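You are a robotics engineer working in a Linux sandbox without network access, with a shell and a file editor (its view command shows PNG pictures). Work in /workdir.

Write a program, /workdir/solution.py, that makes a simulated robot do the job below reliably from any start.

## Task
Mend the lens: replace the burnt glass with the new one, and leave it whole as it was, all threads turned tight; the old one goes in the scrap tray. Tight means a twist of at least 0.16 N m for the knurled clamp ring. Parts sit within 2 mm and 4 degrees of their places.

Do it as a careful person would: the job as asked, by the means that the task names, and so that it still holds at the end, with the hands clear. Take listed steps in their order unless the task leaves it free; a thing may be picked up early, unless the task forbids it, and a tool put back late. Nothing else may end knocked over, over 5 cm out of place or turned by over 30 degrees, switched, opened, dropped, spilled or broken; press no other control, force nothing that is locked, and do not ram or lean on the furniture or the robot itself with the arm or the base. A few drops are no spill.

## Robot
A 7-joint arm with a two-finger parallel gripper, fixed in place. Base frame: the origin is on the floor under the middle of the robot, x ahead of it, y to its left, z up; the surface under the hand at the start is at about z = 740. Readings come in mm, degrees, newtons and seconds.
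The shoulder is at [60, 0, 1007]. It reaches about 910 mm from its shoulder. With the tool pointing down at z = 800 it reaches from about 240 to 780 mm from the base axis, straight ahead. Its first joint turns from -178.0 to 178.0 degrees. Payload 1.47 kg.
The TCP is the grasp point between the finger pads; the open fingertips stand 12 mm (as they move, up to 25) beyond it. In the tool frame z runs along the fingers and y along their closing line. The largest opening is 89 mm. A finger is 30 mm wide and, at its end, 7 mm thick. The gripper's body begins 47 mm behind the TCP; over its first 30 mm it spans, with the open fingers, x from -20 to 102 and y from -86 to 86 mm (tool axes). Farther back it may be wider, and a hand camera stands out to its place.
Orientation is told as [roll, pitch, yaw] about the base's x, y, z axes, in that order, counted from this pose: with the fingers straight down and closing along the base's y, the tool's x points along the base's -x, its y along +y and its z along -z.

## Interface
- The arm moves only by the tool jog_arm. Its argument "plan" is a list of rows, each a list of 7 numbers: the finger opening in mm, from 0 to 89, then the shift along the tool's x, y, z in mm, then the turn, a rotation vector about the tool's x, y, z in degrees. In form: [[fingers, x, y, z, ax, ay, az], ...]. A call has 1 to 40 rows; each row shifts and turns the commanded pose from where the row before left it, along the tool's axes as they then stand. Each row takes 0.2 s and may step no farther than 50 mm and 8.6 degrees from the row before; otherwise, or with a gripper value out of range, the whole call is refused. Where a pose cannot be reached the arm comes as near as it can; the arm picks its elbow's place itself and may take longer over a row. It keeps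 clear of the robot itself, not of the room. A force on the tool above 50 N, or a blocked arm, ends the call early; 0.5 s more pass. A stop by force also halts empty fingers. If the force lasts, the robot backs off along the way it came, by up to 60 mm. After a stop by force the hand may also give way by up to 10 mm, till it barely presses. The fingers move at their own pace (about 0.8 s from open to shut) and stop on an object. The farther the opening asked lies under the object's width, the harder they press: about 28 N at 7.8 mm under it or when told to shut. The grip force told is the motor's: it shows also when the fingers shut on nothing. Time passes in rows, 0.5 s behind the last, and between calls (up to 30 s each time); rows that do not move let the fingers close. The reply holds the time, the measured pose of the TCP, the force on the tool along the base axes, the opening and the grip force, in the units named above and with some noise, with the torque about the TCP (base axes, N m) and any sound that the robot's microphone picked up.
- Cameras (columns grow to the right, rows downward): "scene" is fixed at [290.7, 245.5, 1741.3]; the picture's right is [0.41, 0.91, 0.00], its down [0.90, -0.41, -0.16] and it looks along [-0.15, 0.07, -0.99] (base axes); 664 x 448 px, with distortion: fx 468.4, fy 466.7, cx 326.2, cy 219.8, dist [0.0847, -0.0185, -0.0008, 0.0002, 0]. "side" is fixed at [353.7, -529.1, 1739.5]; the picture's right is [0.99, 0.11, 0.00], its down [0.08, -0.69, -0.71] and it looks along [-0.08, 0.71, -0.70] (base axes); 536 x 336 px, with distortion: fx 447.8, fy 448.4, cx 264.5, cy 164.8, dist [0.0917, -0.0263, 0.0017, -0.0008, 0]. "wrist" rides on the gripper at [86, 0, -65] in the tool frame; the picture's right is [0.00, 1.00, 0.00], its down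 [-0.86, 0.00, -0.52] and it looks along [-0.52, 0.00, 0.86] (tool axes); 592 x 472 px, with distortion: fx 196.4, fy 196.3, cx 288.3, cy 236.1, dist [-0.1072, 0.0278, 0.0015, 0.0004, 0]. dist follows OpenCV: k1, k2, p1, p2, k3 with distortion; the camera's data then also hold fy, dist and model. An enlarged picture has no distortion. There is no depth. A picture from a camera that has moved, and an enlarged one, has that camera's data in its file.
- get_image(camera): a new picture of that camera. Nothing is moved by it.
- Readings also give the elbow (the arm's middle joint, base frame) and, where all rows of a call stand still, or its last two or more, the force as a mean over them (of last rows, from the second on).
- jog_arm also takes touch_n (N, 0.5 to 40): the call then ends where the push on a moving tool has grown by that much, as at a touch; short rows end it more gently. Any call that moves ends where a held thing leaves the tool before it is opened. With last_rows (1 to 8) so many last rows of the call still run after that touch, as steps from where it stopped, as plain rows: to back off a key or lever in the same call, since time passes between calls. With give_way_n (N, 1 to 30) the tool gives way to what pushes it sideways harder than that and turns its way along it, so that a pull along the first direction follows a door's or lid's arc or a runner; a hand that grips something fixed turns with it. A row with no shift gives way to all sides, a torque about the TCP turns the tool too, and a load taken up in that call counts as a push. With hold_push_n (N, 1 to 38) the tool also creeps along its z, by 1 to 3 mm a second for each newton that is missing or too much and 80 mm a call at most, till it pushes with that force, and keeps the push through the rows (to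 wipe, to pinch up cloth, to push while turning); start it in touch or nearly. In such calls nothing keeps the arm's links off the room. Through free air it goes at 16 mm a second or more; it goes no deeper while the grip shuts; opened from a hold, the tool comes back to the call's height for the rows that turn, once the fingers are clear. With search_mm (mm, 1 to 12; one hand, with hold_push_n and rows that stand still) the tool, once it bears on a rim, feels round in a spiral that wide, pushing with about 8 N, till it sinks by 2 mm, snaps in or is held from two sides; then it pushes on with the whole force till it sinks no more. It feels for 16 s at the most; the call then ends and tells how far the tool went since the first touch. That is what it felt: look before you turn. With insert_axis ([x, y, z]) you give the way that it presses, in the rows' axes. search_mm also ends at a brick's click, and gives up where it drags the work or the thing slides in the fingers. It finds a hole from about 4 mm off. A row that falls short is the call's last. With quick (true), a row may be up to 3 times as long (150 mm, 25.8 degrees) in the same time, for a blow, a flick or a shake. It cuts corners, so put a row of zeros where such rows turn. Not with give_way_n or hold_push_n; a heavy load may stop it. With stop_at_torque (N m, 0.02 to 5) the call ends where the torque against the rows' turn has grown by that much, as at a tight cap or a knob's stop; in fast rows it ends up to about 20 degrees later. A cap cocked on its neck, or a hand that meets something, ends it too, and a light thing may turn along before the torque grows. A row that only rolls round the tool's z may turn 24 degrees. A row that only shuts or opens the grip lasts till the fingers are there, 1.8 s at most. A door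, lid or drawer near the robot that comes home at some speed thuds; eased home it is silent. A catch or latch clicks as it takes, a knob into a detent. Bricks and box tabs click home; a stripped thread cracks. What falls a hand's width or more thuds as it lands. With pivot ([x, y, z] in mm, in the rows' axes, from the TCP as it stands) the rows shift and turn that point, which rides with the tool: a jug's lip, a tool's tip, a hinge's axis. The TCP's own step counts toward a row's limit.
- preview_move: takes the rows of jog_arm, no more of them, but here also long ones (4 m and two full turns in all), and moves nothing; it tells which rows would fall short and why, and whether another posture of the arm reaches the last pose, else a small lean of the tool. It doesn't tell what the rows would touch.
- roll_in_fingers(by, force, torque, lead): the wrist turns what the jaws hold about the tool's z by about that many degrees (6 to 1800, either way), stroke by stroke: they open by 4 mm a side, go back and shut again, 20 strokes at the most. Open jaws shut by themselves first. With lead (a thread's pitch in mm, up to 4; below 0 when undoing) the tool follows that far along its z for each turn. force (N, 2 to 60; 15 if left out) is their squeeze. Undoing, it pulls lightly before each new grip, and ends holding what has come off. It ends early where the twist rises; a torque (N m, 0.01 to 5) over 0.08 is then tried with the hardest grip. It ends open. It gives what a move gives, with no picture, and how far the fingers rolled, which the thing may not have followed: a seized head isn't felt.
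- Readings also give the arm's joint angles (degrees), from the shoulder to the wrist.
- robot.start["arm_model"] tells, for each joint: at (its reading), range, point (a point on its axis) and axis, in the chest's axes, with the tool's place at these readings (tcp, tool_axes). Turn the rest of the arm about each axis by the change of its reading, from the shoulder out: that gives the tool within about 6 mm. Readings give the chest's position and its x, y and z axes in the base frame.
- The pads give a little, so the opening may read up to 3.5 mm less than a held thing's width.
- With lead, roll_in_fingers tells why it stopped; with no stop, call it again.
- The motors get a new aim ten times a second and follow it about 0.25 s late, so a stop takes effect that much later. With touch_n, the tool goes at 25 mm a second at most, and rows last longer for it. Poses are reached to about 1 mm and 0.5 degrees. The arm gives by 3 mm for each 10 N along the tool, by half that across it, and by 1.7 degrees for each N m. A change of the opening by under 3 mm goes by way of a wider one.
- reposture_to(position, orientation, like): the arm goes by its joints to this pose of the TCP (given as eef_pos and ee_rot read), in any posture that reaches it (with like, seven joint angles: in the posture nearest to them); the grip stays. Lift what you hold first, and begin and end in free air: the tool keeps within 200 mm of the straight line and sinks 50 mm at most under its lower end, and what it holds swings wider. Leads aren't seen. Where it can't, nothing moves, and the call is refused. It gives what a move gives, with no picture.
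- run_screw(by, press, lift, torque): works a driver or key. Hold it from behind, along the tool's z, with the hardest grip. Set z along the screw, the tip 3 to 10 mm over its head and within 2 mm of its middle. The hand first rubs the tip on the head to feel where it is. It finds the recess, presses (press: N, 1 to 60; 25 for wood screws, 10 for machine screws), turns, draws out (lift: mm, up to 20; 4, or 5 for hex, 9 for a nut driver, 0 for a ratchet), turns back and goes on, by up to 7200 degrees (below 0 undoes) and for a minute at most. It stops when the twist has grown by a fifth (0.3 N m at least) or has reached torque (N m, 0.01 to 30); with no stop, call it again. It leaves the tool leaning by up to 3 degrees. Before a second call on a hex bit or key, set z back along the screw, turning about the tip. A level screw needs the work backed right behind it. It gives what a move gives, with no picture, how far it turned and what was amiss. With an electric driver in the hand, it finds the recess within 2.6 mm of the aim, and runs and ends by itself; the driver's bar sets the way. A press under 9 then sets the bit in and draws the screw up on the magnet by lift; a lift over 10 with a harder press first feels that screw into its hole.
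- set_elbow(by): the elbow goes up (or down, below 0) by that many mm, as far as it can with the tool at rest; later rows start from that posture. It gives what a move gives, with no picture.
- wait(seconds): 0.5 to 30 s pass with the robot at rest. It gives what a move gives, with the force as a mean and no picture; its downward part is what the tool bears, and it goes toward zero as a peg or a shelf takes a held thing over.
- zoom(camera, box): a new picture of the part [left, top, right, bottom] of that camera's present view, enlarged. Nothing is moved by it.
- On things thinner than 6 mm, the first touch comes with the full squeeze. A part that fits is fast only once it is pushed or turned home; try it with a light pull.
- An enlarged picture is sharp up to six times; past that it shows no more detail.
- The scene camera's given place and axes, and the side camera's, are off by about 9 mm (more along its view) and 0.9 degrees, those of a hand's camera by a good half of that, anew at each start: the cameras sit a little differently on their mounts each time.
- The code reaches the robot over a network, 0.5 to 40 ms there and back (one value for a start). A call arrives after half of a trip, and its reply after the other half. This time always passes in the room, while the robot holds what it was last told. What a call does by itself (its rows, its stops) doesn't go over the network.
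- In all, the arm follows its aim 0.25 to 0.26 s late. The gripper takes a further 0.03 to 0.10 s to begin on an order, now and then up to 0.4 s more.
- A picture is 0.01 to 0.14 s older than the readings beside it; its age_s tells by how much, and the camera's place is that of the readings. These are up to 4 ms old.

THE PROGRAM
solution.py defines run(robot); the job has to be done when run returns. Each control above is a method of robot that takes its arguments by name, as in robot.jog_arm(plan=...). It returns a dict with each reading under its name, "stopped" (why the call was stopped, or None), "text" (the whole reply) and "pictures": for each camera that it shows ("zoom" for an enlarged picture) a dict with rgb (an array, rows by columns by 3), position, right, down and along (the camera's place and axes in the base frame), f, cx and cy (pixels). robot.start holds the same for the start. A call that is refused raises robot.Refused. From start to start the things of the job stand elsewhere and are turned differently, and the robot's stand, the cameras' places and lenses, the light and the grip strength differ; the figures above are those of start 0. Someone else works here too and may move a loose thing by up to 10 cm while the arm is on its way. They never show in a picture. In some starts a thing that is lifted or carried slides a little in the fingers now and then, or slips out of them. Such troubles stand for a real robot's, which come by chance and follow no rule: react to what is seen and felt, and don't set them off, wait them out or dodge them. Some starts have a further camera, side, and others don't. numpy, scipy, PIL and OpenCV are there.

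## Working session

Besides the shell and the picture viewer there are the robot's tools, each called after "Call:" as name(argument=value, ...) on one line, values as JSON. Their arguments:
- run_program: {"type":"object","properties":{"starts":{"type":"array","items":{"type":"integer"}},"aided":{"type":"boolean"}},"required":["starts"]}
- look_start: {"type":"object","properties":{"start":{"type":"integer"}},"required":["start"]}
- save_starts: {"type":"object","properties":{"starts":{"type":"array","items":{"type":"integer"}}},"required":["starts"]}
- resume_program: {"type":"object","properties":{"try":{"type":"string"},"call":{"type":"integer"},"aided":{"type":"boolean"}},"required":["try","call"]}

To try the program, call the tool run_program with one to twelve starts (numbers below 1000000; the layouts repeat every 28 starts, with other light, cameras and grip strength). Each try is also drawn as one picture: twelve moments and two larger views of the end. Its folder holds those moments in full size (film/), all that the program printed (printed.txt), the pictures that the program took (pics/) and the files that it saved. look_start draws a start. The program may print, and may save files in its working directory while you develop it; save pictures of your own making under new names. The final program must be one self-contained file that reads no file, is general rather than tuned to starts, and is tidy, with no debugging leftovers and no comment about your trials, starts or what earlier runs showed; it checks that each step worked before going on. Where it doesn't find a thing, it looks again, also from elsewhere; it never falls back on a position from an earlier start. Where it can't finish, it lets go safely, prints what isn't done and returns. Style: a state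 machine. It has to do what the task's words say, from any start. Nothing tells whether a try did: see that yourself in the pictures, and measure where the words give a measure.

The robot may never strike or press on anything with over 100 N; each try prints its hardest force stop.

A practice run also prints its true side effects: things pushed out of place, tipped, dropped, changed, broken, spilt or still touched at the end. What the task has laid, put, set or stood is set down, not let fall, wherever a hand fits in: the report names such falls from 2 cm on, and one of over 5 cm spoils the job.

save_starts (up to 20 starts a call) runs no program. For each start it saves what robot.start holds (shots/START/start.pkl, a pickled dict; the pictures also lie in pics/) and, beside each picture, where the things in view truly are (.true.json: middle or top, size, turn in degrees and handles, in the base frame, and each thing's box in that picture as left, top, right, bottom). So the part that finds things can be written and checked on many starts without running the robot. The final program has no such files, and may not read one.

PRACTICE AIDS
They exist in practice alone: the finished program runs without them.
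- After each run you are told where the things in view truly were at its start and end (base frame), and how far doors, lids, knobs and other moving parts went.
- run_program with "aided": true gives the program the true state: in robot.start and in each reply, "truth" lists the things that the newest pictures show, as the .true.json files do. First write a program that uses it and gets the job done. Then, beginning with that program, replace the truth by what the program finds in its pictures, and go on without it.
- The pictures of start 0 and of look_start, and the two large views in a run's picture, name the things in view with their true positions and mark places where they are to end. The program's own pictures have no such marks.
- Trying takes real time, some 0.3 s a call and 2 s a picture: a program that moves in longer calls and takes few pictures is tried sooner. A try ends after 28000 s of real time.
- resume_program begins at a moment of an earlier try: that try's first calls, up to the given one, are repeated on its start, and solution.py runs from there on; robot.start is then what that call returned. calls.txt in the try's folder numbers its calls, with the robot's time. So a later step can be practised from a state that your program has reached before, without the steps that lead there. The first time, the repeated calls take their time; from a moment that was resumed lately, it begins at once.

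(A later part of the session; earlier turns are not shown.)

Call:
run_program(starts=[740,741,742,743,744,745,746,747,748,749,750,751])

```text
start 740: the program ran to its end; ended at 473 s after 237 calls; force stops 0; side effects: none; picture: runs/045_start740/film.png
truly, at the start (base frame, mm): new glass middle [55.0, 641.0, 747.0], turned 72.0 degrees; green thrust ring middle [293.0, 477.0, 824.0], turned -45.0 degrees; knurled clamp ring middle [293.0, 477.0, 819.0], turned -45.0 degrees; burnt glass middle [293.0, 477.0, 814.0], turned -45.0 degrees; lens scrap top [418.0, 340.0, 744.0], turned -35.0 degrees; scrap tray middle [418.0, 340.0, 752.0], turned -35.0 degrees; rubber pad middle [159.0, 583.0, 744.0], turned -45.0 degrees; lens leaflet middle [455.0, 589.0, 873.0], turned -45.0 degrees
truly, at the end (base frame, mm): new glass middle [293.0, 477.0, 814.0], turned 71.0 degrees; green thrust ring middle [293.0, 478.0, 824.0], turned -48.0 degrees; knurled clamp ring middle [293.0, 477.0, 819.0], turned -89.0 degrees; burnt glass middle [418.0, 342.0, 751.0], turned -165.0 degrees; lens scrap top [418.0, 340.0, 744.0], turned -35.0 degrees; scrap tray middle [418.0, 340.0, 752.0], turned -35.0 degrees; lens leaflet middle [455.0, 589.0, 873.0], turned -45.0 degrees; rubber pad middle [159.0, 583.0, 744.0], turned -45.0 degrees
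The clamp ring is set aside.
The thrust ring is set aside.
The burnt glass is laid in the scrap tray.
The new glass is fitted to the lens.
The thrust ring is fitted to the lens.
The clamp ring is tight at 0.25 N m.
The clamp ring is fitted to the lens.
The lens is mended.

start 741: the program ran to its end; ended at 493 s after 265 calls; force stops 0; side effects: none; picture: runs/045_start741/film.png
truly, at the start (base frame, mm): new glass middle [125.0, 487.0, 753.0], turned -115.0 degrees; green thrust ring middle [258.0, 442.0, 824.0], turned -45.0 degrees; knurled clamp ring middle [258.0, 442.0, 819.0], turned -45.0 degrees; burnt glass middle [258.0, 442.0, 814.0], turned -45.0 degrees; lens scrap top [372.0, 274.0, 744.0], turned -47.0 degrees; rubber pad middle [163.0, 524.0, 744.0], turned -37.0 degrees
truly, at the end (base frame, mm): new glass middle [258.0, 442.0, 814.0], turned -114.0 degrees; green thrust ring middle [258.0, 442.0, 824.0], turned -44.0 degrees; knurled clamp ring middle [258.0, 442.0, 819.0], turned 148.0 degrees; burnt glass middle [370.0, 273.0, 751.0], turned -45.0 degrees; lens scrap top [372.0, 274.0, 744.0], turned -47.0 degrees; scrap tray middle [372.0, 274.0, 752.0], turned -47.0 degrees; lens leaflet middle [347.0, 591.0, 873.0], turned -40.0 degrees; rubber pad middle [163.0, 524.0, 744.0], turned -37.0 degrees
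The clamp ring is set aside.
The thrust ring is set aside.
The burnt glass is laid in the scrap tray.
The new glass is fitted to the lens.
The thrust ring is fitted to the lens.
The clamp ring is tight at 0.26 N m.
The clamp ring is fitted to the lens.
The lens is mended.

start 742: the program ran to its end; ended at 496 s after 266 calls; force stops 0; side effects: none; picture: runs/045_start742/film.png
truly, at the start (base frame, mm): new glass middle [229.0, 442.0, 747.0], turned 120.0 degrees; green thrust ring middle [329.0, 513.0, 824.0], turned -45.0 degrees; knurled clamp ring middle [329.0, 513.0, 819.0], turned -45.0 degrees; burnt glass middle [329.0, 513.0, 814.0], turned -45.0 degrees; lens scrap top [390.0, 327.0, 744.0], turned -41.0 degrees; scrap tray middle [390.0, 327.0, 752.0], turned -41.0 degrees; lens leaflet middle [417.0, 671.0, 873.0], turned -49.0 degrees
truly, at the end (base frame, mm): new glass middle [329.0, 513.0, 814.0], turned 120.0 degrees; green thrust ring middle [328.0, 513.0, 824.0], turned -45.0 degrees; knurled clamp ring middle [329.0, 513.0, 819.0], turned -13.0 degrees; burnt glass middle [389.0, 326.0, 751.0], turned -164.0 degrees; lens scrap top [390.0, 327.0, 744.0], turned -41.0 degrees; scrap tray middle [390.0, 327.0, 752.0], turned -41.0 degrees; lens leaflet middle [417.0, 671.0, 873.0], turned -49.0 degrees; rubber pad middle [194.0, 619.0, 744.0], turned -45.0 degrees
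The clamp ring is set aside.
The thrust ring is set aside.
The burnt glass is laid in the scrap tray.
The new glass is fitted to the lens.
The thrust ring is fitted to the lens.
The clamp ring is tight at 0.25 N m.
The clamp ring is fitted to the lens.
The lens is mended.

start 743: the program ran to its end; ended at 461 s after 230 calls; force stops 0; side effects: none; picture: runs/045_start743/film.png
truly, at the start (base frame, mm): new glass middle [178.0, 611.0, 752.0], turned -43.0 degrees; green thrust ring middle [258.0, 513.0, 824.0], turned -45.0 degrees; knurled clamp ring middle [258.0, 513.0, 819.0], turned -45.0 degrees; burnt glass middle [258.0, 513.0, 814.0], turned -45.0 degrees; lens scrap top [325.0, 295.0, 744.0], turned -39.0 degrees; scrap tray middle [325.0, 295.0, 752.0], turned -39.0 degrees; lens leaflet middle [388.0, 640.0, 873.0], turned -47.0 degrees
truly, at the end (base frame, mm): new glass middle [257.0, 513.0, 814.0], turned -44.0 degrees; green thrust ring middle [258.0, 513.0, 824.0], turned -45.0 degrees; knurled clamp ring middle [258.0, 513.0, 819.0], turned -145.0 degrees; burnt glass middle [324.0, 295.0, 751.0], turned -164.0 degrees; lens scrap top [325.0, 295.0, 744.0], turned -39.0 degrees; scrap tray middle [325.0, 295.0, 752.0], turned -39.0 degrees; lens leaflet middle [388.0, 640.0, 873.0], turned -47.0 degrees; rubber pad middle [124.0, 619.0, 744.0], turned -45.0 degrees
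The clamp ring is set aside.
The thrust ring is set aside.
The burnt glass is laid in the scrap tray.
The new glass is fitted to the lens.
The thrust ring is fitted to the lens.
The clamp ring is tight at 0.27 N m.
The clamp ring is fitted to the lens.
The lens is mended.

start 744: the program ran to its end; ended at 467 s after 228 calls; force stops 0; side effects: none; picture: runs/045_start744/film.png
truly, at the start (base frame, mm): new glass middle [191.0, 433.0, 754.0], turned -115.0 degrees; green thrust ring middle [329.0, 442.0, 824.0], turned -45.0 degrees; knurled clamp ring middle [329.0, 442.0, 819.0], turned -45.0 degrees; burnt glass middle [329.0, 442.0, 814.0], turned -45.0 degrees; lens scrap top [468.0, 275.0, 744.0], turned -66.0 degrees; scrap tray middle [468.0, 275.0, 752.0], turned -66.0 degrees; lens leaflet middle [403.0, 619.0, 873.0], turned -48.0 degrees
truly, at the end (base frame, mm): new glass middle [329.0, 442.0, 814.0], turned -114.0 degrees; green thrust ring middle [329.0, 442.0, 824.0], turned -45.0 degrees; knurled clamp ring middle [329.0, 442.0, 819.0], turned -135.0 degrees; burnt glass middle [469.0, 276.0, 751.0], turned -46.0 degrees; lens scrap top [468.0, 275.0, 744.0], turned -66.0 degrees; scrap tray middle [468.0, 275.0, 752.0], turned -66.0 degrees; rubber pad middle [186.0, 480.0, 744.0], turned -7.0 degrees; lens leaflet middle [403.0, 619.0, 873.0], turned -48.0 degrees
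The clamp ring is set aside.
The thrust ring is set aside.
The burnt glass is laid in the scrap tray.
The new glass is fitted to the lens.
The thrust ring is fitted to the lens.
The clamp ring is tight at 0.24 N m.
The clamp ring is fitted to the lens.
The lens is mended.

start 745: the program ran to its end; ended at 484 s after 239 calls; force stops 0; side effects: none; picture: runs/045_start745/film.png
truly, at the start (base frame, mm): new glass middle [203.0, 556.0, 755.0], turned 120.0 degrees; green thrust ring middle [435.0, 477.0, 824.0], turned -45.0 degrees; knurled clamp ring middle [435.0, 477.0, 819.0], turned -45.0 degrees; burnt glass middle [435.0, 477.0, 814.0], turned -45.0 degrees; lens scrap top [628.0, 263.0, 744.0], turned -44.0 degrees; rubber pad middle [234.0, 575.0, 744.0], turned -42.0 degrees
truly, at the end (base frame, mm): new glass middle [435.0, 478.0, 814.0], turned 119.0 degrees; green thrust ring middle [435.0, 477.0, 824.0], turned -45.0 degrees; knurled clamp ring middle [435.0, 477.0, 819.0], turned -107.0 degrees; burnt glass middle [627.0, 265.0, 751.0], turned -165.0 degrees; lens scrap top [628.0, 263.0, 744.0], turned -44.0 degrees; scrap tray middle [628.0, 263.0, 752.0], turned -44.0 degrees; lens leaflet middle [553.0, 596.0, 873.0], turned -48.0 degrees
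The clamp ring is set aside.
The thrust ring is set aside.
The burnt glass is laid in the scrap tray.
The new glass is fitted to the lens.
The thrust ring is fitted to the lens.
The clamp ring is tight at 0.24 N m.
The clamp ring is fitted to the lens.
The lens is mended.

start 746: the program ran to its end; ended at 495 s after 247 calls; force stops 0; side effects: none; picture: runs/045_start746/film.png
truly, at the start (base frame, mm): new glass middle [109.0, 537.0, 754.0], turned 160.0 degrees; green thrust ring middle [258.0, 442.0, 824.0], turned -45.0 degrees; knurled clamp ring middle [258.0, 442.0, 819.0], turned -45.0 degrees; burnt glass middle [258.0, 442.0, 814.0], turned -45.0 degrees; lens scrap top [418.0, 284.0, 744.0], turned -40.0 degrees; lens leaflet middle [375.0, 578.0, 873.0], turned -44.0 degrees; rubber pad middle [153.0, 531.0, 744.0], turned -37.0 degrees; scrap tray middle [418.0, 284.0, 752.0], turned -40.0 degrees
truly, at the end (base frame, mm): new glass middle [258.0, 442.0, 814.0], turned 160.0 degrees; green thrust ring middle [258.0, 443.0, 824.0], turned -45.0 degrees; knurled clamp ring middle [258.0, 442.0, 819.0], turned -19.0 degrees; burnt glass middle [418.0, 283.0, 751.0], turned -164.0 degrees; lens scrap top [418.0, 284.0, 744.0], turned -40.0 degrees; scrap tray middle [418.0, 284.0, 752.0], turned -40.0 degrees; lens leaflet middle [375.0, 578.0, 873.0], turned -44.0 degrees; rubber pad middle [153.0, 531.0, 744.0], turned -37.0 degrees
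The clamp ring is set aside.
The thrust ring is set aside.
The burnt glass is laid in the scrap tray.
The new glass is fitted to the lens.
The thrust ring is fitted to the lens.
The clamp ring is tight at 0.27 N m.
The clamp ring is fitted to the lens.
The lens is mended.

start 747: the program ran to its end; ended at 476 s after 238 calls; force stops 0; side effects: none; picture: runs/045_start747/film.png
truly, at the start (base frame, mm): new glass middle [373.0, 412.0, 747.0], turned -126.0 degrees; green thrust ring middle [329.0, 513.0, 824.0], turned -45.0 degrees; knurled clamp ring middle [329.0, 513.0, 819.0], turned -45.0 degrees; burnt glass middle [329.0, 513.0, 814.0], turned -45.0 degrees; lens scrap top [508.0, 281.0, 744.0], turned -34.0 degrees; scrap tray middle [508.0, 281.0, 752.0], turned -34.0 degrees; rubber pad middle [194.0, 619.0, 744.0], turned -45.0 degrees; lens leaflet middle [479.0, 616.0, 873.0], turned -45.0 degrees
truly, at the end (base frame, mm): new glass middle [329.0, 513.0, 814.0], turned -126.0 degrees; green thrust ring middle [329.0, 513.0, 824.0], turned -45.0 degrees; knurled clamp ring middle [329.0, 513.0, 819.0], turned -87.0 degrees; burnt glass middle [507.0, 281.0, 751.0], turned -165.0 degrees; lens scrap top [508.0, 281.0, 744.0], turned -34.0 degrees; scrap tray middle [508.0, 281.0, 752.0], turned -34.0 degrees; lens leaflet middle [479.0, 616.0, 873.0], turned -45.0 degrees
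The clamp ring is set aside.
The thrust ring is set aside.
The burnt glass is laid in the scrap tray.
The new glass is fitted to the lens.
The thrust ring is fitted to the lens.
The clamp ring is tight at 0.25 N m.
The clamp ring is fitted to the lens.
The lens is mended.

start 748: the program ran to its end; ended at 481 s after 242 calls; force stops 0; side effects: none; picture: runs/045_start748/film.png
truly, at the start (base frame, mm): new glass middle [255.0, 427.0, 747.0], turned 147.0 degrees; green thrust ring middle [400.0, 442.0, 824.0], turned -45.0 degrees; knurled clamp ring middle [400.0, 442.0, 819.0], turned -45.0 degrees; burnt glass middle [400.0, 442.0, 814.0], turned -45.0 degrees; lens scrap top [512.0, 295.0, 744.0], turned -55.0 degrees; rubber pad middle [265.0, 548.0, 744.0], turned -45.0 degrees; scrap tray middle [512.0, 295.0, 752.0], turned -55.0 degrees
truly, at the end (base frame, mm): new glass middle [399.0, 442.0, 814.0], turned 147.0 degrees; green thrust ring middle [400.0, 442.0, 824.0], turned -45.0 degrees; knurled clamp ring middle [400.0, 442.0, 819.0], turned -120.0 degrees; burnt glass middle [511.0, 296.0, 751.0], turned -170.0 degrees; lens scrap top [512.0, 295.0, 744.0], turned -55.0 degrees; scrap tray middle [512.0, 295.0, 752.0], turned -55.0 degrees; lens leaflet middle [499.0, 595.0, 873.0], turned -45.0 degrees; rubber pad middle [265.0, 548.0, 744.0], turned -45.0 degrees
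The clamp ring is set aside.
The thrust ring is set aside.
The burnt glass is laid in the scrap tray.
The new glass is fitted to the lens.
The thrust ring is fitted to the lens.
The clamp ring is tight at 0.27 N m.
The clamp ring is fitted to the lens.
The lens is mended.

start 749: the program ran to its end; ended at 499 s after 255 calls; force stops 0; side effects: none; picture: runs/045_start749/film.png
truly, at the start (base frame, mm): new glass middle [263.0, 649.0, 747.0], turned -133.0 degrees; green thrust ring middle [435.0, 477.0, 824.0], turned -45.0 degrees; knurled clamp ring middle [435.0, 477.0, 819.0], turned -45.0 degrees; burnt glass middle [435.0, 477.0, 814.0], turned -45.0 degrees; lens scrap top [531.0, 284.0, 744.0], turned -7.0 degrees; scrap tray middle [531.0, 284.0, 752.0], turned -7.0 degrees
truly, at the end (base frame, mm): new glass middle [435.0, 477.0, 814.0], turned -133.0 degrees; green thrust ring middle [435.0, 477.0, 824.0], turned -45.0 degrees; knurled clamp ring middle [435.0, 477.0, 819.0], turned -133.0 degrees; burnt glass middle [531.0, 286.0, 751.0], turned -120.0 degrees; lens scrap top [531.0, 284.0, 744.0], turned -7.0 degrees; scrap tray middle [531.0, 284.0, 752.0], turned -7.0 degrees; lens leaflet middle [493.0, 653.0, 873.0], turned -44.0 degrees; rubber pad middle [301.0, 583.0, 744.0], turned -45.0 degrees
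The clamp ring is set aside.
The thrust ring is set aside.
The burnt glass is laid in the scrap tray.
The new glass is fitted to the lens.
The thrust ring is fitted to the lens.
The clamp ring is set aside.
The thrust ring is fitted to the lens.
The clamp ring is tight at 0.28 N m.
The clamp ring is fitted to the lens.
The lens is mended.

start 750: the program ran to its end; ended at 483 s after 245 calls; force stops 0; side effects: none; picture: runs/045_start750/film.png
truly, at the start (base frame, mm): new glass middle [217.0, 578.0, 747.0], turned -67.0 degrees; green thrust ring middle [400.0, 583.0, 824.0], turned -45.0 degrees; knurled clamp ring middle [400.0, 583.0, 819.0], turned -45.0 degrees; burnt glass middle [400.0, 583.0, 814.0], turned -45.0 degrees; lens scrap top [530.0, 418.0, 744.0], turned -26.0 degrees; scrap tray middle [530.0, 418.0, 752.0], turned -26.0 degrees
truly, at the end (base frame, mm): new glass middle [399.0, 583.0, 814.0], turned -67.0 degrees; green thrust ring middle [399.0, 583.0, 824.0], turned -45.0 degrees; knurled clamp ring middle [400.0, 583.0, 819.0], turned -106.0 degrees; burnt glass middle [529.0, 416.0, 751.0], turned -150.0 degrees; lens scrap top [530.0, 418.0, 744.0], turned -26.0 degrees; scrap tray middle [530.0, 418.0, 752.0], turned -26.0 degrees; lens leaflet middle [495.0, 727.0, 873.0], turned -44.0 degrees; rubber pad middle [265.0, 689.0, 744.0], turned -45.0 degrees
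The clamp ring is set aside.
The thrust ring is set aside.
The burnt glass is laid in the scrap tray.
The new glass is fitted to the lens.
The thrust ring is fitted to the lens.
The clamp ring is tight at 0.26 N m.
The clamp ring is fitted to the lens.
The lens is mended.

start 751: the program ran to its end; ended at 659 s after 413 calls; force stops 0; side effects: none; picture: runs/045_start751/film.png
truly, at the start (base frame, mm): new glass middle [137.0, 558.0, 747.0], turned -104.0 degrees; green thrust ring middle [293.0, 548.0, 824.0], turned -45.0 degrees; knurled clamp ring middle [293.0, 548.0, 819.0], turned -45.0 degrees; burnt glass middle [293.0, 548.0, 814.0], turned -45.0 degrees; lens scrap top [431.0, 333.0, 744.0], turned -10.0 degrees; rubber pad middle [159.0, 654.0, 744.0], turned -45.0 degrees
truly, at the end (base frame, mm): new glass middle [294.0, 548.0, 814.0], turned -78.0 degrees; green thrust ring middle [293.0, 548.0, 824.0], turned -45.0 degrees; knurled clamp ring middle [293.0, 548.0, 819.0], turned 44.0 degrees; burnt glass middle [430.0, 335.0, 751.0], turned -135.0 degrees; lens scrap top [431.0, 333.0, 744.0], turned -10.0 degrees; scrap tray middle [431.0, 333.0, 752.0], turned -10.0 degrees; lens leaflet middle [402.0, 692.0, 873.0], turned -49.0 degrees
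The clamp ring is set aside.
The thrust ring is set aside.
The burnt glass is laid in the scrap tray.
The new glass slipped out of the fingers.
The new glass is fitted to the lens.
The thrust ring is fitted to the lens.
The clamp ring slipped out of the fingers.
The clamp ring is set aside.
The thrust ring is fitted to the lens.
The clamp ring is tight at 0.25 N m.
The clamp ring is fitted to the lens.
The lens is mended.
```

```bash
cd /workdir; ls runs/045_start751 runs/045_start751/film; cat mine/m.py; files=""; for d in runs/045_start7*; do files="$files $(ls $d/pics/*_zoom.png | tail -2 | tr '\n' ' ')"; done; python3 mine/m.py mine/a.png 6 296 236 $files
```

```text
runs/045_start751:
calls.txt
film
film.png
pics
printed.txt
solution.py

runs/045_start751/film:
00_0s.png
01_23s.png
02_49s.png
03_85s.png
04_120s.png
05_169s.png
06_230s.png
07_286s.png
08_357s.png
09_444s.png
10_552s.png
11_659s.png
import cv2, numpy as np, sys
def mont(files, cols, out, w=664,h=448):
    ims=[]
    for f in files:
        im=cv2.imread(f)
        if im is None: im=np.zeros((h,w,3),np.uint8)
        s=min(w/im.shape[1],h/im.shape[0])
        im=cv2.resize(im,None,fx=s,fy=s,interpolation=cv2.INTER_AREA if s<1 else cv2.INTER_CUBIC)
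        c=np.zeros((h,w,3),np.uint8); c[:im.shape[0],:im.shape[1]]=im[:h,:w]
        cv2.putText(c,f[-32:],(4,14),0,0.45,(0,255,255),1)
        ims.append(c)
    while len(ims)%cols: ims.append(np.zeros((h,w,3),np.uint8))
    cv2.imwrite(out,np.vstack([np.hstack(ims[i:i+cols]) for i in range(0,len(ims),cols)]))
if __name__=='__main__':
    out,cols,w,h=sys.argv[1],int(sys.argv[2]),int(sys.argv[3]),int(sys.argv[4])
    mont(sys.argv[5:],cols,out,w,h)
```

View /workdir/runs/045_start751/film.png

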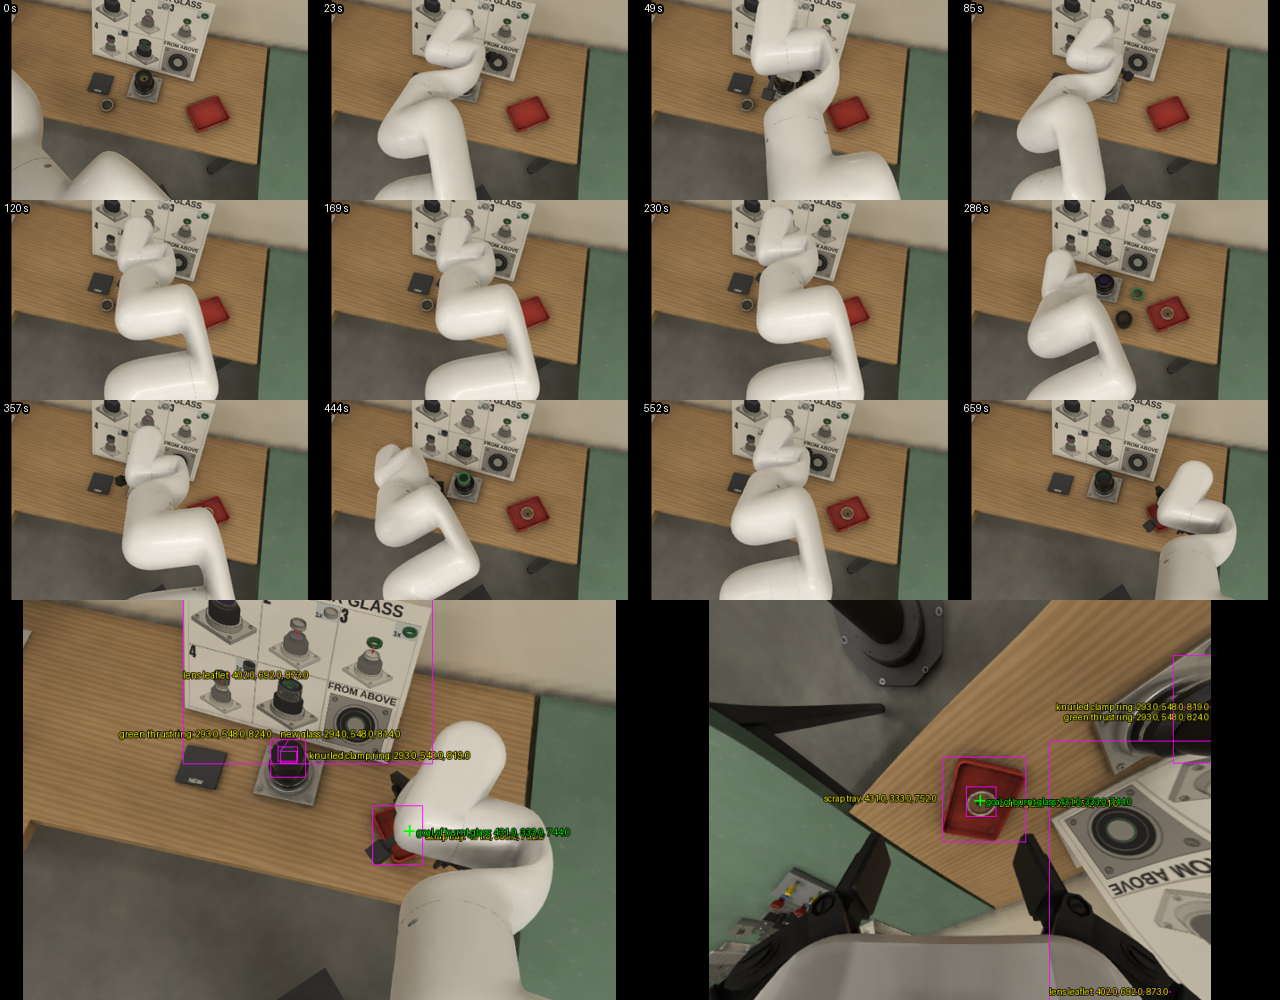

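View /workdir/mine/a.png

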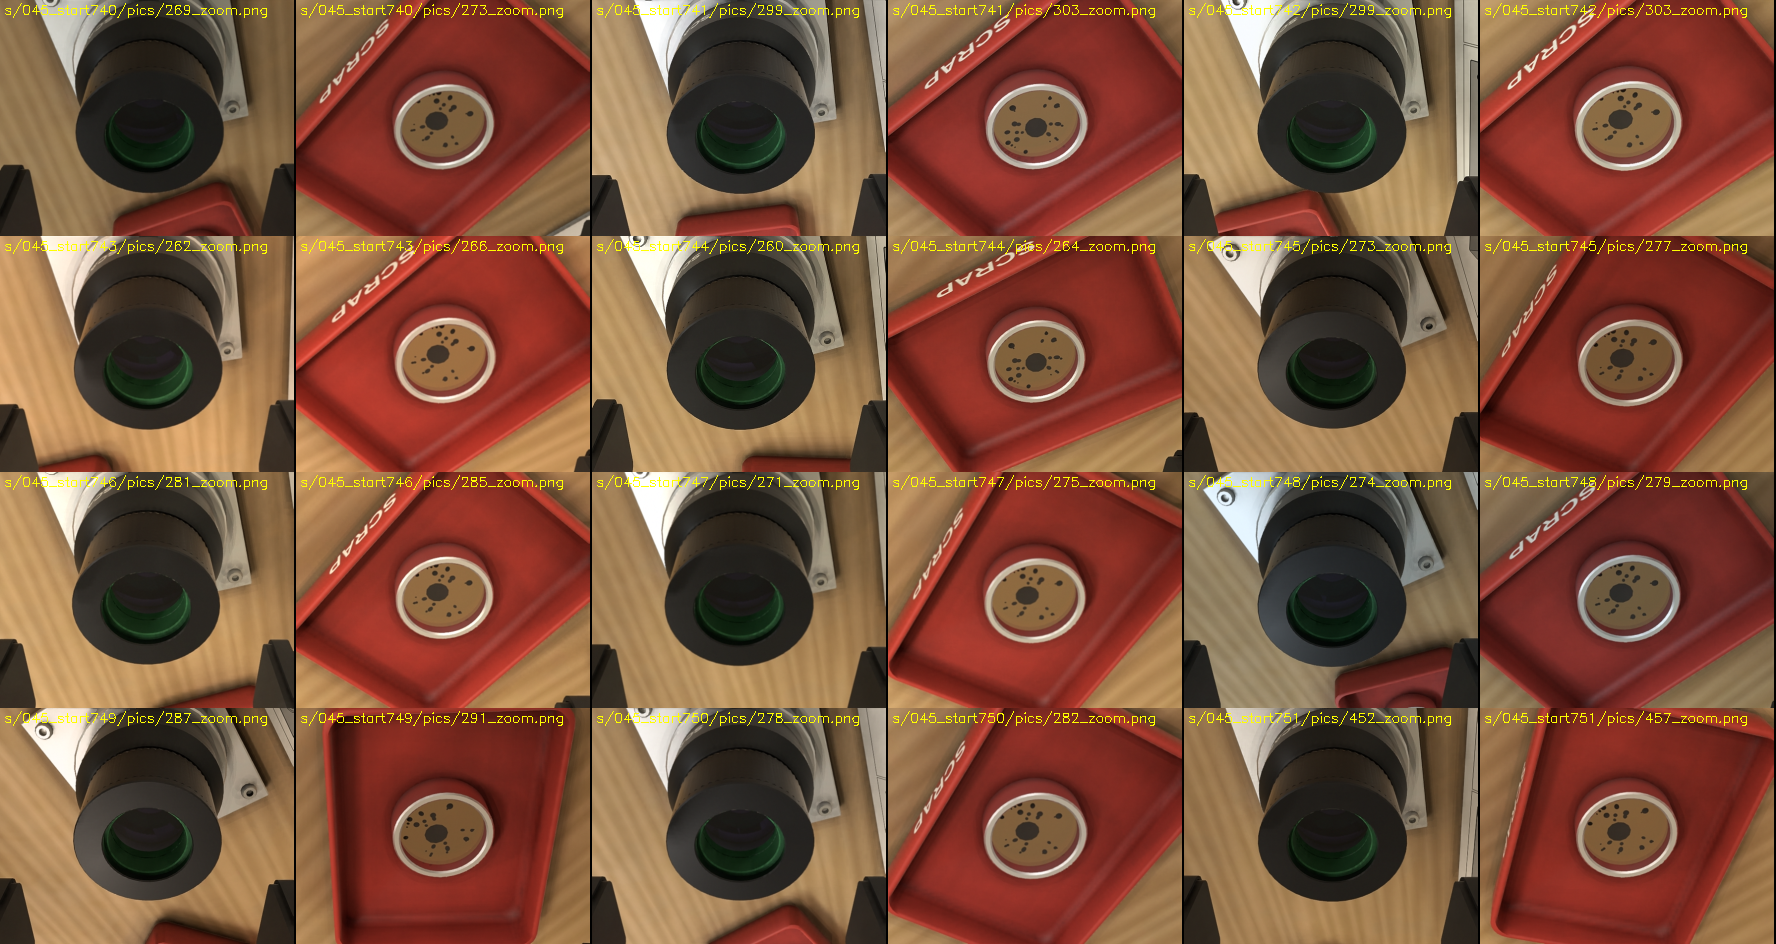

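Call:
run_program(starts=[752,753,754,755,756,757,758,759,760,761,762,763])

```text
start 752: the program ran to its end; ended at 475 s after 239 calls; force stops 0; side effects: none; picture: runs/046_start752/film.png
truly, at the start (base frame, mm): new glass middle [254.0, 510.0, 755.0], turned -72.0 degrees; green thrust ring middle [400.0, 442.0, 824.0], turned -45.0 degrees; knurled clamp ring middle [400.0, 442.0, 819.0], turned -45.0 degrees; burnt glass middle [400.0, 442.0, 814.0], turned -45.0 degrees; lens scrap top [538.0, 240.0, 744.0], turned -34.0 degrees; rubber pad middle [234.0, 478.0, 744.0], turned -28.0 degrees
truly, at the end (base frame, mm): new glass middle [400.0, 442.0, 814.0], turned -72.0 degrees; green thrust ring middle [399.0, 442.0, 824.0], turned -46.0 degrees; knurled clamp ring middle [400.0, 442.0, 819.0], turned -100.0 degrees; burnt glass middle [537.0, 240.0, 751.0], turned -151.0 degrees; lens scrap top [538.0, 240.0, 744.0], turned -34.0 degrees; scrap tray middle [538.0, 240.0, 752.0], turned -34.0 degrees; lens leaflet middle [537.0, 544.0, 873.0], turned -44.0 degrees; rubber pad middle [234.0, 478.0, 744.0], turned -28.0 degrees
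The clamp ring is set aside.
The thrust ring is set aside.
The burnt glass is laid in the scrap tray.
The new glass is fitted to the lens.
The thrust ring is fitted to the lens.
The clamp ring is tight at 0.25 N m.
The clamp ring is fitted to the lens.
The lens is mended.

start 753: the program ran to its end; ended at 490 s after 256 calls; force stops 0; side effects: none; picture: runs/046_start753/film.png
truly, at the start (base frame, mm): new glass middle [319.0, 500.0, 747.0], turned -115.0 degrees; green thrust ring middle [435.0, 548.0, 824.0], turned -45.0 degrees; knurled clamp ring middle [435.0, 548.0, 819.0], turned -45.0 degrees; burnt glass middle [435.0, 548.0, 814.0], turned -45.0 degrees; lens scrap top [540.0, 356.0, 744.0], turned -37.0 degrees; scrap tray middle [540.0, 356.0, 752.0], turned -37.0 degrees; rubber pad middle [301.0, 654.0, 744.0], turned -45.0 degrees
truly, at the end (base frame, mm): new glass middle [435.0, 548.0, 814.0], turned -114.0 degrees; green thrust ring middle [434.0, 548.0, 824.0], turned -45.0 degrees; knurled clamp ring middle [435.0, 548.0, 819.0], turned 96.0 degrees; burnt glass middle [539.0, 356.0, 751.0], turned -150.0 degrees; lens scrap top [540.0, 356.0, 744.0], turned -37.0 degrees; scrap tray middle [540.0, 356.0, 752.0], turned -37.0 degrees; lens leaflet middle [553.0, 686.0, 873.0], turned -47.0 degrees; rubber pad middle [301.0, 654.0, 744.0], turned -45.0 degrees
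The clamp ring is set aside.
The thrust ring is set aside.
The burnt glass is laid in the scrap tray.
The new glass is fitted to the lens.
The thrust ring is fitted to the lens.
The clamp ring is tight at 0.25 N m.
The clamp ring is fitted to the lens.
The lens is mended.

start 754: the program ran to its end; ended at 484 s after 260 calls; force stops 0; side effects: none; picture: runs/046_start754/film.png
truly, at the start (base frame, mm): new glass middle [246.0, 314.0, 747.0], turned 136.0 degrees; green thrust ring middle [258.0, 442.0, 824.0], turned -45.0 degrees; knurled clamp ring middle [258.0, 442.0, 819.0], turned -45.0 degrees; burnt glass middle [258.0, 442.0, 814.0], turned -45.0 degrees; lens scrap top [399.0, 227.0, 744.0], turned -59.0 degrees; rubber pad middle [124.0, 548.0, 744.0], turned -45.0 degrees; lens leaflet middle [426.0, 517.0, 873.0], turned -50.0 degrees
truly, at the end (base frame, mm): new glass middle [259.0, 442.0, 814.0], turned 136.0 degrees; green thrust ring middle [258.0, 442.0, 824.0], turned -45.0 degrees; knurled clamp ring middle [258.0, 442.0, 819.0], turned -103.0 degrees; burnt glass middle [398.0, 229.0, 751.0], turned -180.0 degrees; lens scrap top [399.0, 227.0, 744.0], turned -59.0 degrees; scrap tray middle [399.0, 227.0, 752.0], turned -59.0 degrees; lens leaflet middle [426.0, 517.0, 873.0], turned -50.0 degrees; rubber pad middle [124.0, 548.0, 744.0], turned -45.0 degrees
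The clamp ring is set aside.
The thrust ring is set aside.
The burnt glass is laid in the scrap tray.
The new glass is fitted to the lens.
The thrust ring is fitted to the lens.
The clamp ring is tight at 0.24 N m.
The clamp ring is fitted to the lens.
The lens is mended.

start 755: the program ran to its end; ended at 518 s after 270 calls; force stops 0; side effects: none; picture: runs/046_start755/film.png
truly, at the start (base frame, mm): new glass middle [57.0, 557.0, 747.0], turned -86.0 degrees; green thrust ring middle [293.0, 477.0, 824.0], turned -45.0 degrees; knurled clamp ring middle [293.0, 477.0, 819.0], turned -45.0 degrees; burnt glass middle [293.0, 477.0, 814.0], turned -45.0 degrees; lens scrap top [477.0, 252.0, 744.0], turned -57.0 degrees; rubber pad middle [159.0, 583.0, 744.0], turned -45.0 degrees; lens leaflet middle [371.0, 633.0, 873.0], turned -38.0 degrees
truly, at the end (base frame, mm): new glass middle [293.0, 477.0, 814.0], turned -86.0 degrees; green thrust ring middle [294.0, 478.0, 824.0], turned -45.0 degrees; knurled clamp ring middle [293.0, 477.0, 819.0], turned -37.0 degrees; burnt glass middle [479.0, 254.0, 751.0], turned -179.0 degrees; lens scrap top [477.0, 252.0, 744.0], turned -57.0 degrees; scrap tray middle [477.0, 252.0, 752.0], turned -57.0 degrees; lens leaflet middle [371.0, 633.0, 873.0], turned -38.0 degrees
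The clamp ring is set aside.
The thrust ring is set aside.
The burnt glass is laid in the scrap tray.
The new glass is fitted to the lens.
The thrust ring is set aside.
The new glass is fitted to the lens.
The thrust ring is fitted to the lens.
The clamp ring is tight at 0.25 N m.
The clamp ring is fitted to the lens.
The lens is mended.

start 756: the program ran to its end; ended at 485 s after 237 calls; force stops 0; side effects: none; picture: runs/046_start756/film.png
truly, at the start (base frame, mm): new glass middle [302.0, 377.0, 753.0], turned -122.0 degrees; green thrust ring middle [258.0, 442.0, 824.0], turned -45.0 degrees; knurled clamp ring middle [258.0, 442.0, 819.0], turned -45.0 degrees; burnt glass middle [258.0, 442.0, 814.0], turned -45.0 degrees; lens scrap top [379.0, 178.0, 744.0], turned -26.0 degrees; scrap tray middle [379.0, 178.0, 752.0], turned -26.0 degrees; lens leaflet middle [334.0, 603.0, 873.0], turned -43.0 degrees; rubber pad middle [124.0, 548.0, 744.0], turned -45.0 degrees
truly, at the end (base frame, mm): new glass middle [258.0, 442.0, 814.0], turned -122.0 degrees; green thrust ring middle [258.0, 442.0, 824.0], turned -35.0 degrees; knurled clamp ring middle [258.0, 442.0, 819.0], turned -101.0 degrees; burnt glass middle [379.0, 179.0, 751.0], turned -162.0 degrees; lens scrap top [379.0, 178.0, 744.0], turned -26.0 degrees; scrap tray middle [379.0, 178.0, 752.0], turned -26.0 degrees
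The clamp ring is set aside.
The thrust ring is set aside.
The burnt glass is laid in the scrap tray.
The new glass is fitted to the lens.
The thrust ring is fitted to the lens.
The clamp ring is tight at 0.24 N m.
The clamp ring is fitted to the lens.
The lens is mended.

start 757: the program ran to its end; ended at 487 s after 266 calls; force stops 0; side effects: none; picture: runs/046_start757/film.png
truly, at the start (base frame, mm): new glass middle [98.0, 655.0, 752.0], turned 87.0 degrees; green thrust ring middle [223.0, 477.0, 824.0], turned -45.0 degrees; knurled clamp ring middle [223.0, 477.0, 819.0], turned -45.0 degrees; burnt glass middle [223.0, 477.0, 814.0], turned -45.0 degrees; lens scrap top [273.0, 272.0, 744.0], turned -48.0 degrees; rubber pad middle [88.0, 583.0, 744.0], turned -45.0 degrees; red plug middle [-401.0, 629.0, 747.0], turned 135.0 degrees
truly, at the end (base frame, mm): new glass middle [223.0, 478.0, 814.0], turned 71.0 degrees; green thrust ring middle [223.0, 477.0, 824.0], turned -45.0 degrees; knurled clamp ring middle [223.0, 477.0, 819.0], turned 151.0 degrees; burnt glass middle [273.0, 272.0, 751.0], turned -45.0 degrees; lens scrap top [273.0, 272.0, 744.0], turned -48.0 degrees; scrap tray middle [273.0, 272.0, 752.0], turned -48.0 degrees; lens leaflet middle [353.0, 607.0, 873.0], turned -45.0 degrees; rubber pad middle [88.0, 583.0, 744.0], turned -45.0 degrees
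The clamp ring is set aside.
The thrust ring is set aside.
The burnt glass is laid in the scrap tray.
The new glass is fitted to the lens.
The thrust ring is fitted to the lens.
The clamp ring is tight at 0.24 N m.
The clamp ring is fitted to the lens.
The lens is mended.

start 758: the program ran to its end; ended at 480 s after 240 calls; force stops 0; side effects: none; picture: runs/046_start758/film.png
truly, at the start (base frame, mm): new glass middle [259.0, 463.0, 747.0], turned 38.0 degrees; green thrust ring middle [293.0, 548.0, 824.0], turned -45.0 degrees; knurled clamp ring middle [293.0, 548.0, 819.0], turned -45.0 degrees; burnt glass middle [293.0, 548.0, 814.0], turned -45.0 degrees; lens scrap top [375.0, 388.0, 744.0], turned -20.0 degrees; rubber pad middle [159.0, 654.0, 744.0], turned -45.0 degrees
truly, at the end (base frame, mm): new glass middle [293.0, 548.0, 814.0], turned -91.0 degrees; green thrust ring middle [293.0, 547.0, 824.0], turned -45.0 degrees; knurled clamp ring middle [293.0, 548.0, 819.0], turned 150.0 degrees; burnt glass middle [374.0, 389.0, 751.0], turned -145.0 degrees; lens scrap top [375.0, 388.0, 744.0], turned -20.0 degrees; scrap tray middle [375.0, 388.0, 752.0], turned -20.0 degrees; lens leaflet middle [445.0, 651.0, 873.0], turned -46.0 degrees; rubber pad middle [159.0, 654.0, 744.0], turned -45.0 degrees
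The clamp ring is set aside.
The thrust ring is set aside.
The burnt glass is laid in the scrap tray.
The new glass slipped out of the fingers.
The new glass is fitted to the lens.
The thrust ring is fitted to the lens.
The clamp ring is tight at 0.25 N m.
The clamp ring is fitted to the lens.
The lens is mended.

start 759: the program ran to its end; ended at 488 s after 249 calls; force stops 0; side effects: none; picture: runs/046_start759/film.png
truly, at the start (base frame, mm): new glass middle [249.0, 527.0, 747.0], turned -143.0 degrees; green thrust ring middle [329.0, 583.0, 824.0], turned -45.0 degrees; knurled clamp ring middle [329.0, 583.0, 819.0], turned -45.0 degrees; burnt glass middle [329.0, 583.0, 814.0], turned -45.0 degrees; lens scrap top [447.0, 411.0, 744.0], turned -74.0 degrees; scrap tray middle [447.0, 411.0, 752.0], turned -74.0 degrees
truly, at the end (base frame, mm): new glass middle [329.0, 583.0, 814.0], turned -139.0 degrees; green thrust ring middle [329.0, 583.0, 824.0], turned -40.0 degrees; knurled clamp ring middle [329.0, 583.0, 819.0], turned 151.0 degrees; burnt glass middle [447.0, 411.0, 751.0], turned -45.0 degrees; lens scrap top [447.0, 411.0, 744.0], turned -74.0 degrees; scrap tray middle [447.0, 411.0, 752.0], turned -74.0 degrees; lens leaflet middle [411.0, 762.0, 873.0], turned -43.0 degrees; rubber pad middle [194.0, 689.0, 744.0], turned -45.0 degrees
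The clamp ring is set aside.
The thrust ring is set aside.
The burnt glass is laid in the scrap tray.
The new glass is fitted to the lens.
The thrust ring is fitted to the lens.
The clamp ring is tight at 0.25 N m.
The clamp ring is fitted to the lens.
The lens is mended.

start 760: the program ran to its end; ended at 483 s after 237 calls; force stops 0; side effects: none; picture: runs/046_start760/film.png
truly, at the start (base frame, mm): new glass middle [75.0, 453.0, 747.0], turned -168.0 degrees; green thrust ring middle [258.0, 442.0, 824.0], turned -45.0 degrees; knurled clamp ring middle [258.0, 442.0, 819.0], turned -45.0 degrees; burnt glass middle [258.0, 442.0, 814.0], turned -45.0 degrees; lens scrap top [394.0, 177.0, 744.0], turned -20.0 degrees; scrap tray middle [394.0, 177.0, 752.0], turned -20.0 degrees
truly, at the end (base frame, mm): new glass middle [258.0, 442.0, 814.0], turned -169.0 degrees; green thrust ring middle [258.0, 442.0, 824.0], turned -45.0 degrees; knurled clamp ring middle [258.0, 442.0, 819.0], turned -101.0 degrees; burnt glass middle [394.0, 178.0, 751.0], turned -150.0 degrees; lens scrap top [394.0, 177.0, 744.0], turned -20.0 degrees; scrap tray middle [394.0, 177.0, 752.0], turned -20.0 degrees; lens leaflet middle [387.0, 552.0, 873.0], turned -45.0 degrees
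The clamp ring is set aside.
The thrust ring is set aside.
The burnt glass is laid in the scrap tray.
The new glass is fitted to the lens.
The thrust ring is fitted to the lens.
The clamp ring is tight at 0.25 N m.
The clamp ring is fitted to the lens.
The lens is mended.

start 761: the program ran to its end; ended at 485 s after 246 calls; force stops 0; side effects: none; picture: runs/046_start761/film.png
truly, at the start (base frame, mm): new glass middle [438.0, 401.0, 754.0], turned 142.0 degrees; green thrust ring middle [364.0, 407.0, 824.0], turned -45.0 degrees; knurled clamp ring middle [364.0, 407.0, 819.0], turned -45.0 degrees; burnt glass middle [364.0, 407.0, 814.0], turned -45.0 degrees; lens scrap top [506.0, 201.0, 744.0], turned -59.0 degrees; scrap tray middle [506.0, 201.0, 752.0], turned -59.0 degrees; lens leaflet middle [508.0, 533.0, 873.0], turned -45.0 degrees; rubber pad middle [230.0, 513.0, 744.0], turned -45.0 degrees
truly, at the end (base frame, mm): new glass middle [364.0, 406.0, 814.0], turned 142.0 degrees; green thrust ring middle [364.0, 406.0, 824.0], turned -47.0 degrees; knurled clamp ring middle [364.0, 407.0, 819.0], turned 136.0 degrees; burnt glass middle [506.0, 203.0, 751.0], turned 174.0 degrees; lens scrap top [506.0, 201.0, 744.0], turned -59.0 degrees; scrap tray middle [506.0, 201.0, 752.0], turned -59.0 degrees; lens leaflet middle [508.0, 533.0, 873.0], turned -45.0 degrees; rubber pad middle [230.0, 513.0, 744.0], turned -45.0 degrees
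The clamp ring is set aside.
The thrust ring is set aside.
The burnt glass is laid in the scrap tray.
The new glass is fitted to the lens.
The thrust ring is set aside.
The new glass is fitted to the lens.
The thrust ring is fitted to the lens.
The clamp ring is tight at 0.25 N m.
The clamp ring is fitted to the lens.
The lens is mended.

start 762: the program ran to its end; ended at 480 s after 246 calls; force stops 0; side effects: none; picture: runs/046_start762/film.png
truly, at the start (base frame, mm): new glass middle [509.0, 410.0, 747.0], turned 71.0 degrees; green thrust ring middle [435.0, 548.0, 824.0], turned -45.0 degrees; knurled clamp ring middle [435.0, 548.0, 819.0], turned -45.0 degrees; burnt glass middle [435.0, 548.0, 814.0], turned -45.0 degrees; lens scrap top [671.0, 399.0, 744.0], turned -60.0 degrees; rubber pad middle [301.0, 654.0, 744.0], turned -45.0 degrees
truly, at the end (base frame, mm): new glass middle [435.0, 548.0, 814.0], turned 70.0 degrees; green thrust ring middle [435.0, 548.0, 824.0], turned -46.0 degrees; knurled clamp ring middle [435.0, 548.0, 819.0], turned -112.0 degrees; burnt glass middle [659.0, 393.0, 751.0], turned 180.0 degrees; lens scrap top [671.0, 399.0, 744.0], turned -60.0 degrees; scrap tray middle [671.0, 399.0, 752.0], turned -60.0 degrees; lens leaflet middle [531.0, 703.0, 873.0], turned -42.0 degrees
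The clamp ring is set aside.
The thrust ring is set aside.
The burnt glass is laid in the scrap tray.
The new glass is fitted to the lens.
The thrust ring is fitted to the lens.
The clamp ring is tight at 0.26 N m.
The clamp ring is fitted to the lens.
The lens is mended.

start 763: the program ran to its end; ended at 518 s after 263 calls; force stops 0; side effects: none; picture: runs/046_start763/film.png
truly, at the start (base frame, mm): new glass middle [166.0, 688.0, 753.0], turned -46.0 degrees; green thrust ring middle [364.0, 619.0, 824.0], turned -45.0 degrees; knurled clamp ring middle [364.0, 619.0, 819.0], turned -45.0 degrees; burnt glass middle [364.0, 619.0, 814.0], turned -45.0 degrees; lens scrap top [593.0, 417.0, 744.0], turned -56.0 degrees
truly, at the end (base frame, mm): new glass middle [364.0, 619.0, 814.0], turned -40.0 degrees; green thrust ring middle [364.0, 619.0, 824.0], turned -44.0 degrees; knurled clamp ring middle [364.0, 619.0, 819.0], turned -32.0 degrees; burnt glass middle [592.0, 417.0, 751.0], turned -180.0 degrees; lens scrap top [593.0, 417.0, 744.0], turned -56.0 degrees; scrap tray middle [593.0, 417.0, 752.0], turned -56.0 degrees; lens leaflet middle [469.0, 751.0, 873.0], turned -46.0 degrees
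The clamp ring is set aside.
The thrust ring is set aside.
The burnt glass is laid in the scrap tray.
The new glass is fitted to the lens.
The thrust ring is set aside.
The thrust ring is fitted to the lens.
The clamp ring is tight at 0.26 N m.
The clamp ring is fitted to the lens.
The lens is mended.
```

```bash
cd /workdir; sed -n 165,215p runs/045_start749/calls.txt | cut -c1-130; ls runs/045_start749/pics/*.png | tail -22
```

```text
165 321.9 s jog_arm
166 321.9 s zoom
167 323.2 s jog_arm
168 326.7 s jog_arm
169 326.7 s zoom
170 328.0 s jog_arm
171 331.6 s jog_arm
172 331.6 s zoom
173 333.7 s jog_arm
174 335.6 s jog_arm
175 336.3 s jog_arm
176 337.0 s jog_arm
177 338.8 s jog_arm
178 345.7 s jog_arm
179 349.5 s jog_arm
180 349.5 s zoom
181 351.2 s jog_arm
182 352.3 s jog_arm
183 358.7 s jog_arm
184 359.4 s jog_arm
185 367.9 s jog_arm
186 369.1 s jog_arm
187 374.8 s jog_arm
188 375.5 s jog_arm
189 377.4 s jog_arm
190 378.1 s jog_arm
191 386.6 s jog_arm
192 387.8 s jog_arm
193 393.5 s jog_arm
194 394.2 s jog_arm
195 395.0 s jog_arm
196 395.7 s jog_arm
197 396.4 s jog_arm
198 398.1 s jog_arm
199 398.9 s jog_arm
200 407.4 s jog_arm
201 408.5 s jog_arm
202 414.1 s jog_arm
203 414.8 s jog_arm
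204 415.5 s jog_arm
205 416.3 s jog_arm
206 417.0 s jog_arm
207 418.7 s jog_arm
208 419.4 s jog_arm
209 428.0 s jog_arm
210 429.1 s jog_arm
211 434.8 s jog_arm
212 436.6 s jog_arm
213 437.3 s jog_arm
214 445.8 s jog_arm
215 446.9 s jog_arm
runs/045_start749/pics/119_zoom.png
runs/045_start749/pics/122_zoom.png
runs/045_start749/pics/130_wrist.png
runs/045_start749/pics/132_zoom.png
runs/045_start749/pics/139_zoom.png
runs/045_start749/pics/141_zoom.png
runs/045_start749/pics/148_zoom.png
runs/045_start749/pics/160_zoom.png
runs/045_start749/pics/162_zoom.png
runs/045_start749/pics/170_zoom.png
runs/045_start749/pics/183_zoom.png
runs/045_start749/pics/186_zoom.png
runs/045_start749/pics/187_zoom.png
runs/045_start749/pics/190_wrist.png
runs/045_start749/pics/191_zoom.png
runs/045_start749/pics/195_zoom.png
runs/045_start749/pics/198_zoom.png
runs/045_start749/pics/201_zoom.png
runs/045_start749/pics/210_zoom.png
runs/045_start749/pics/287_zoom.png
runs/045_start749/pics/290_wrist.png
runs/045_start749/pics/291_zoom.png
```

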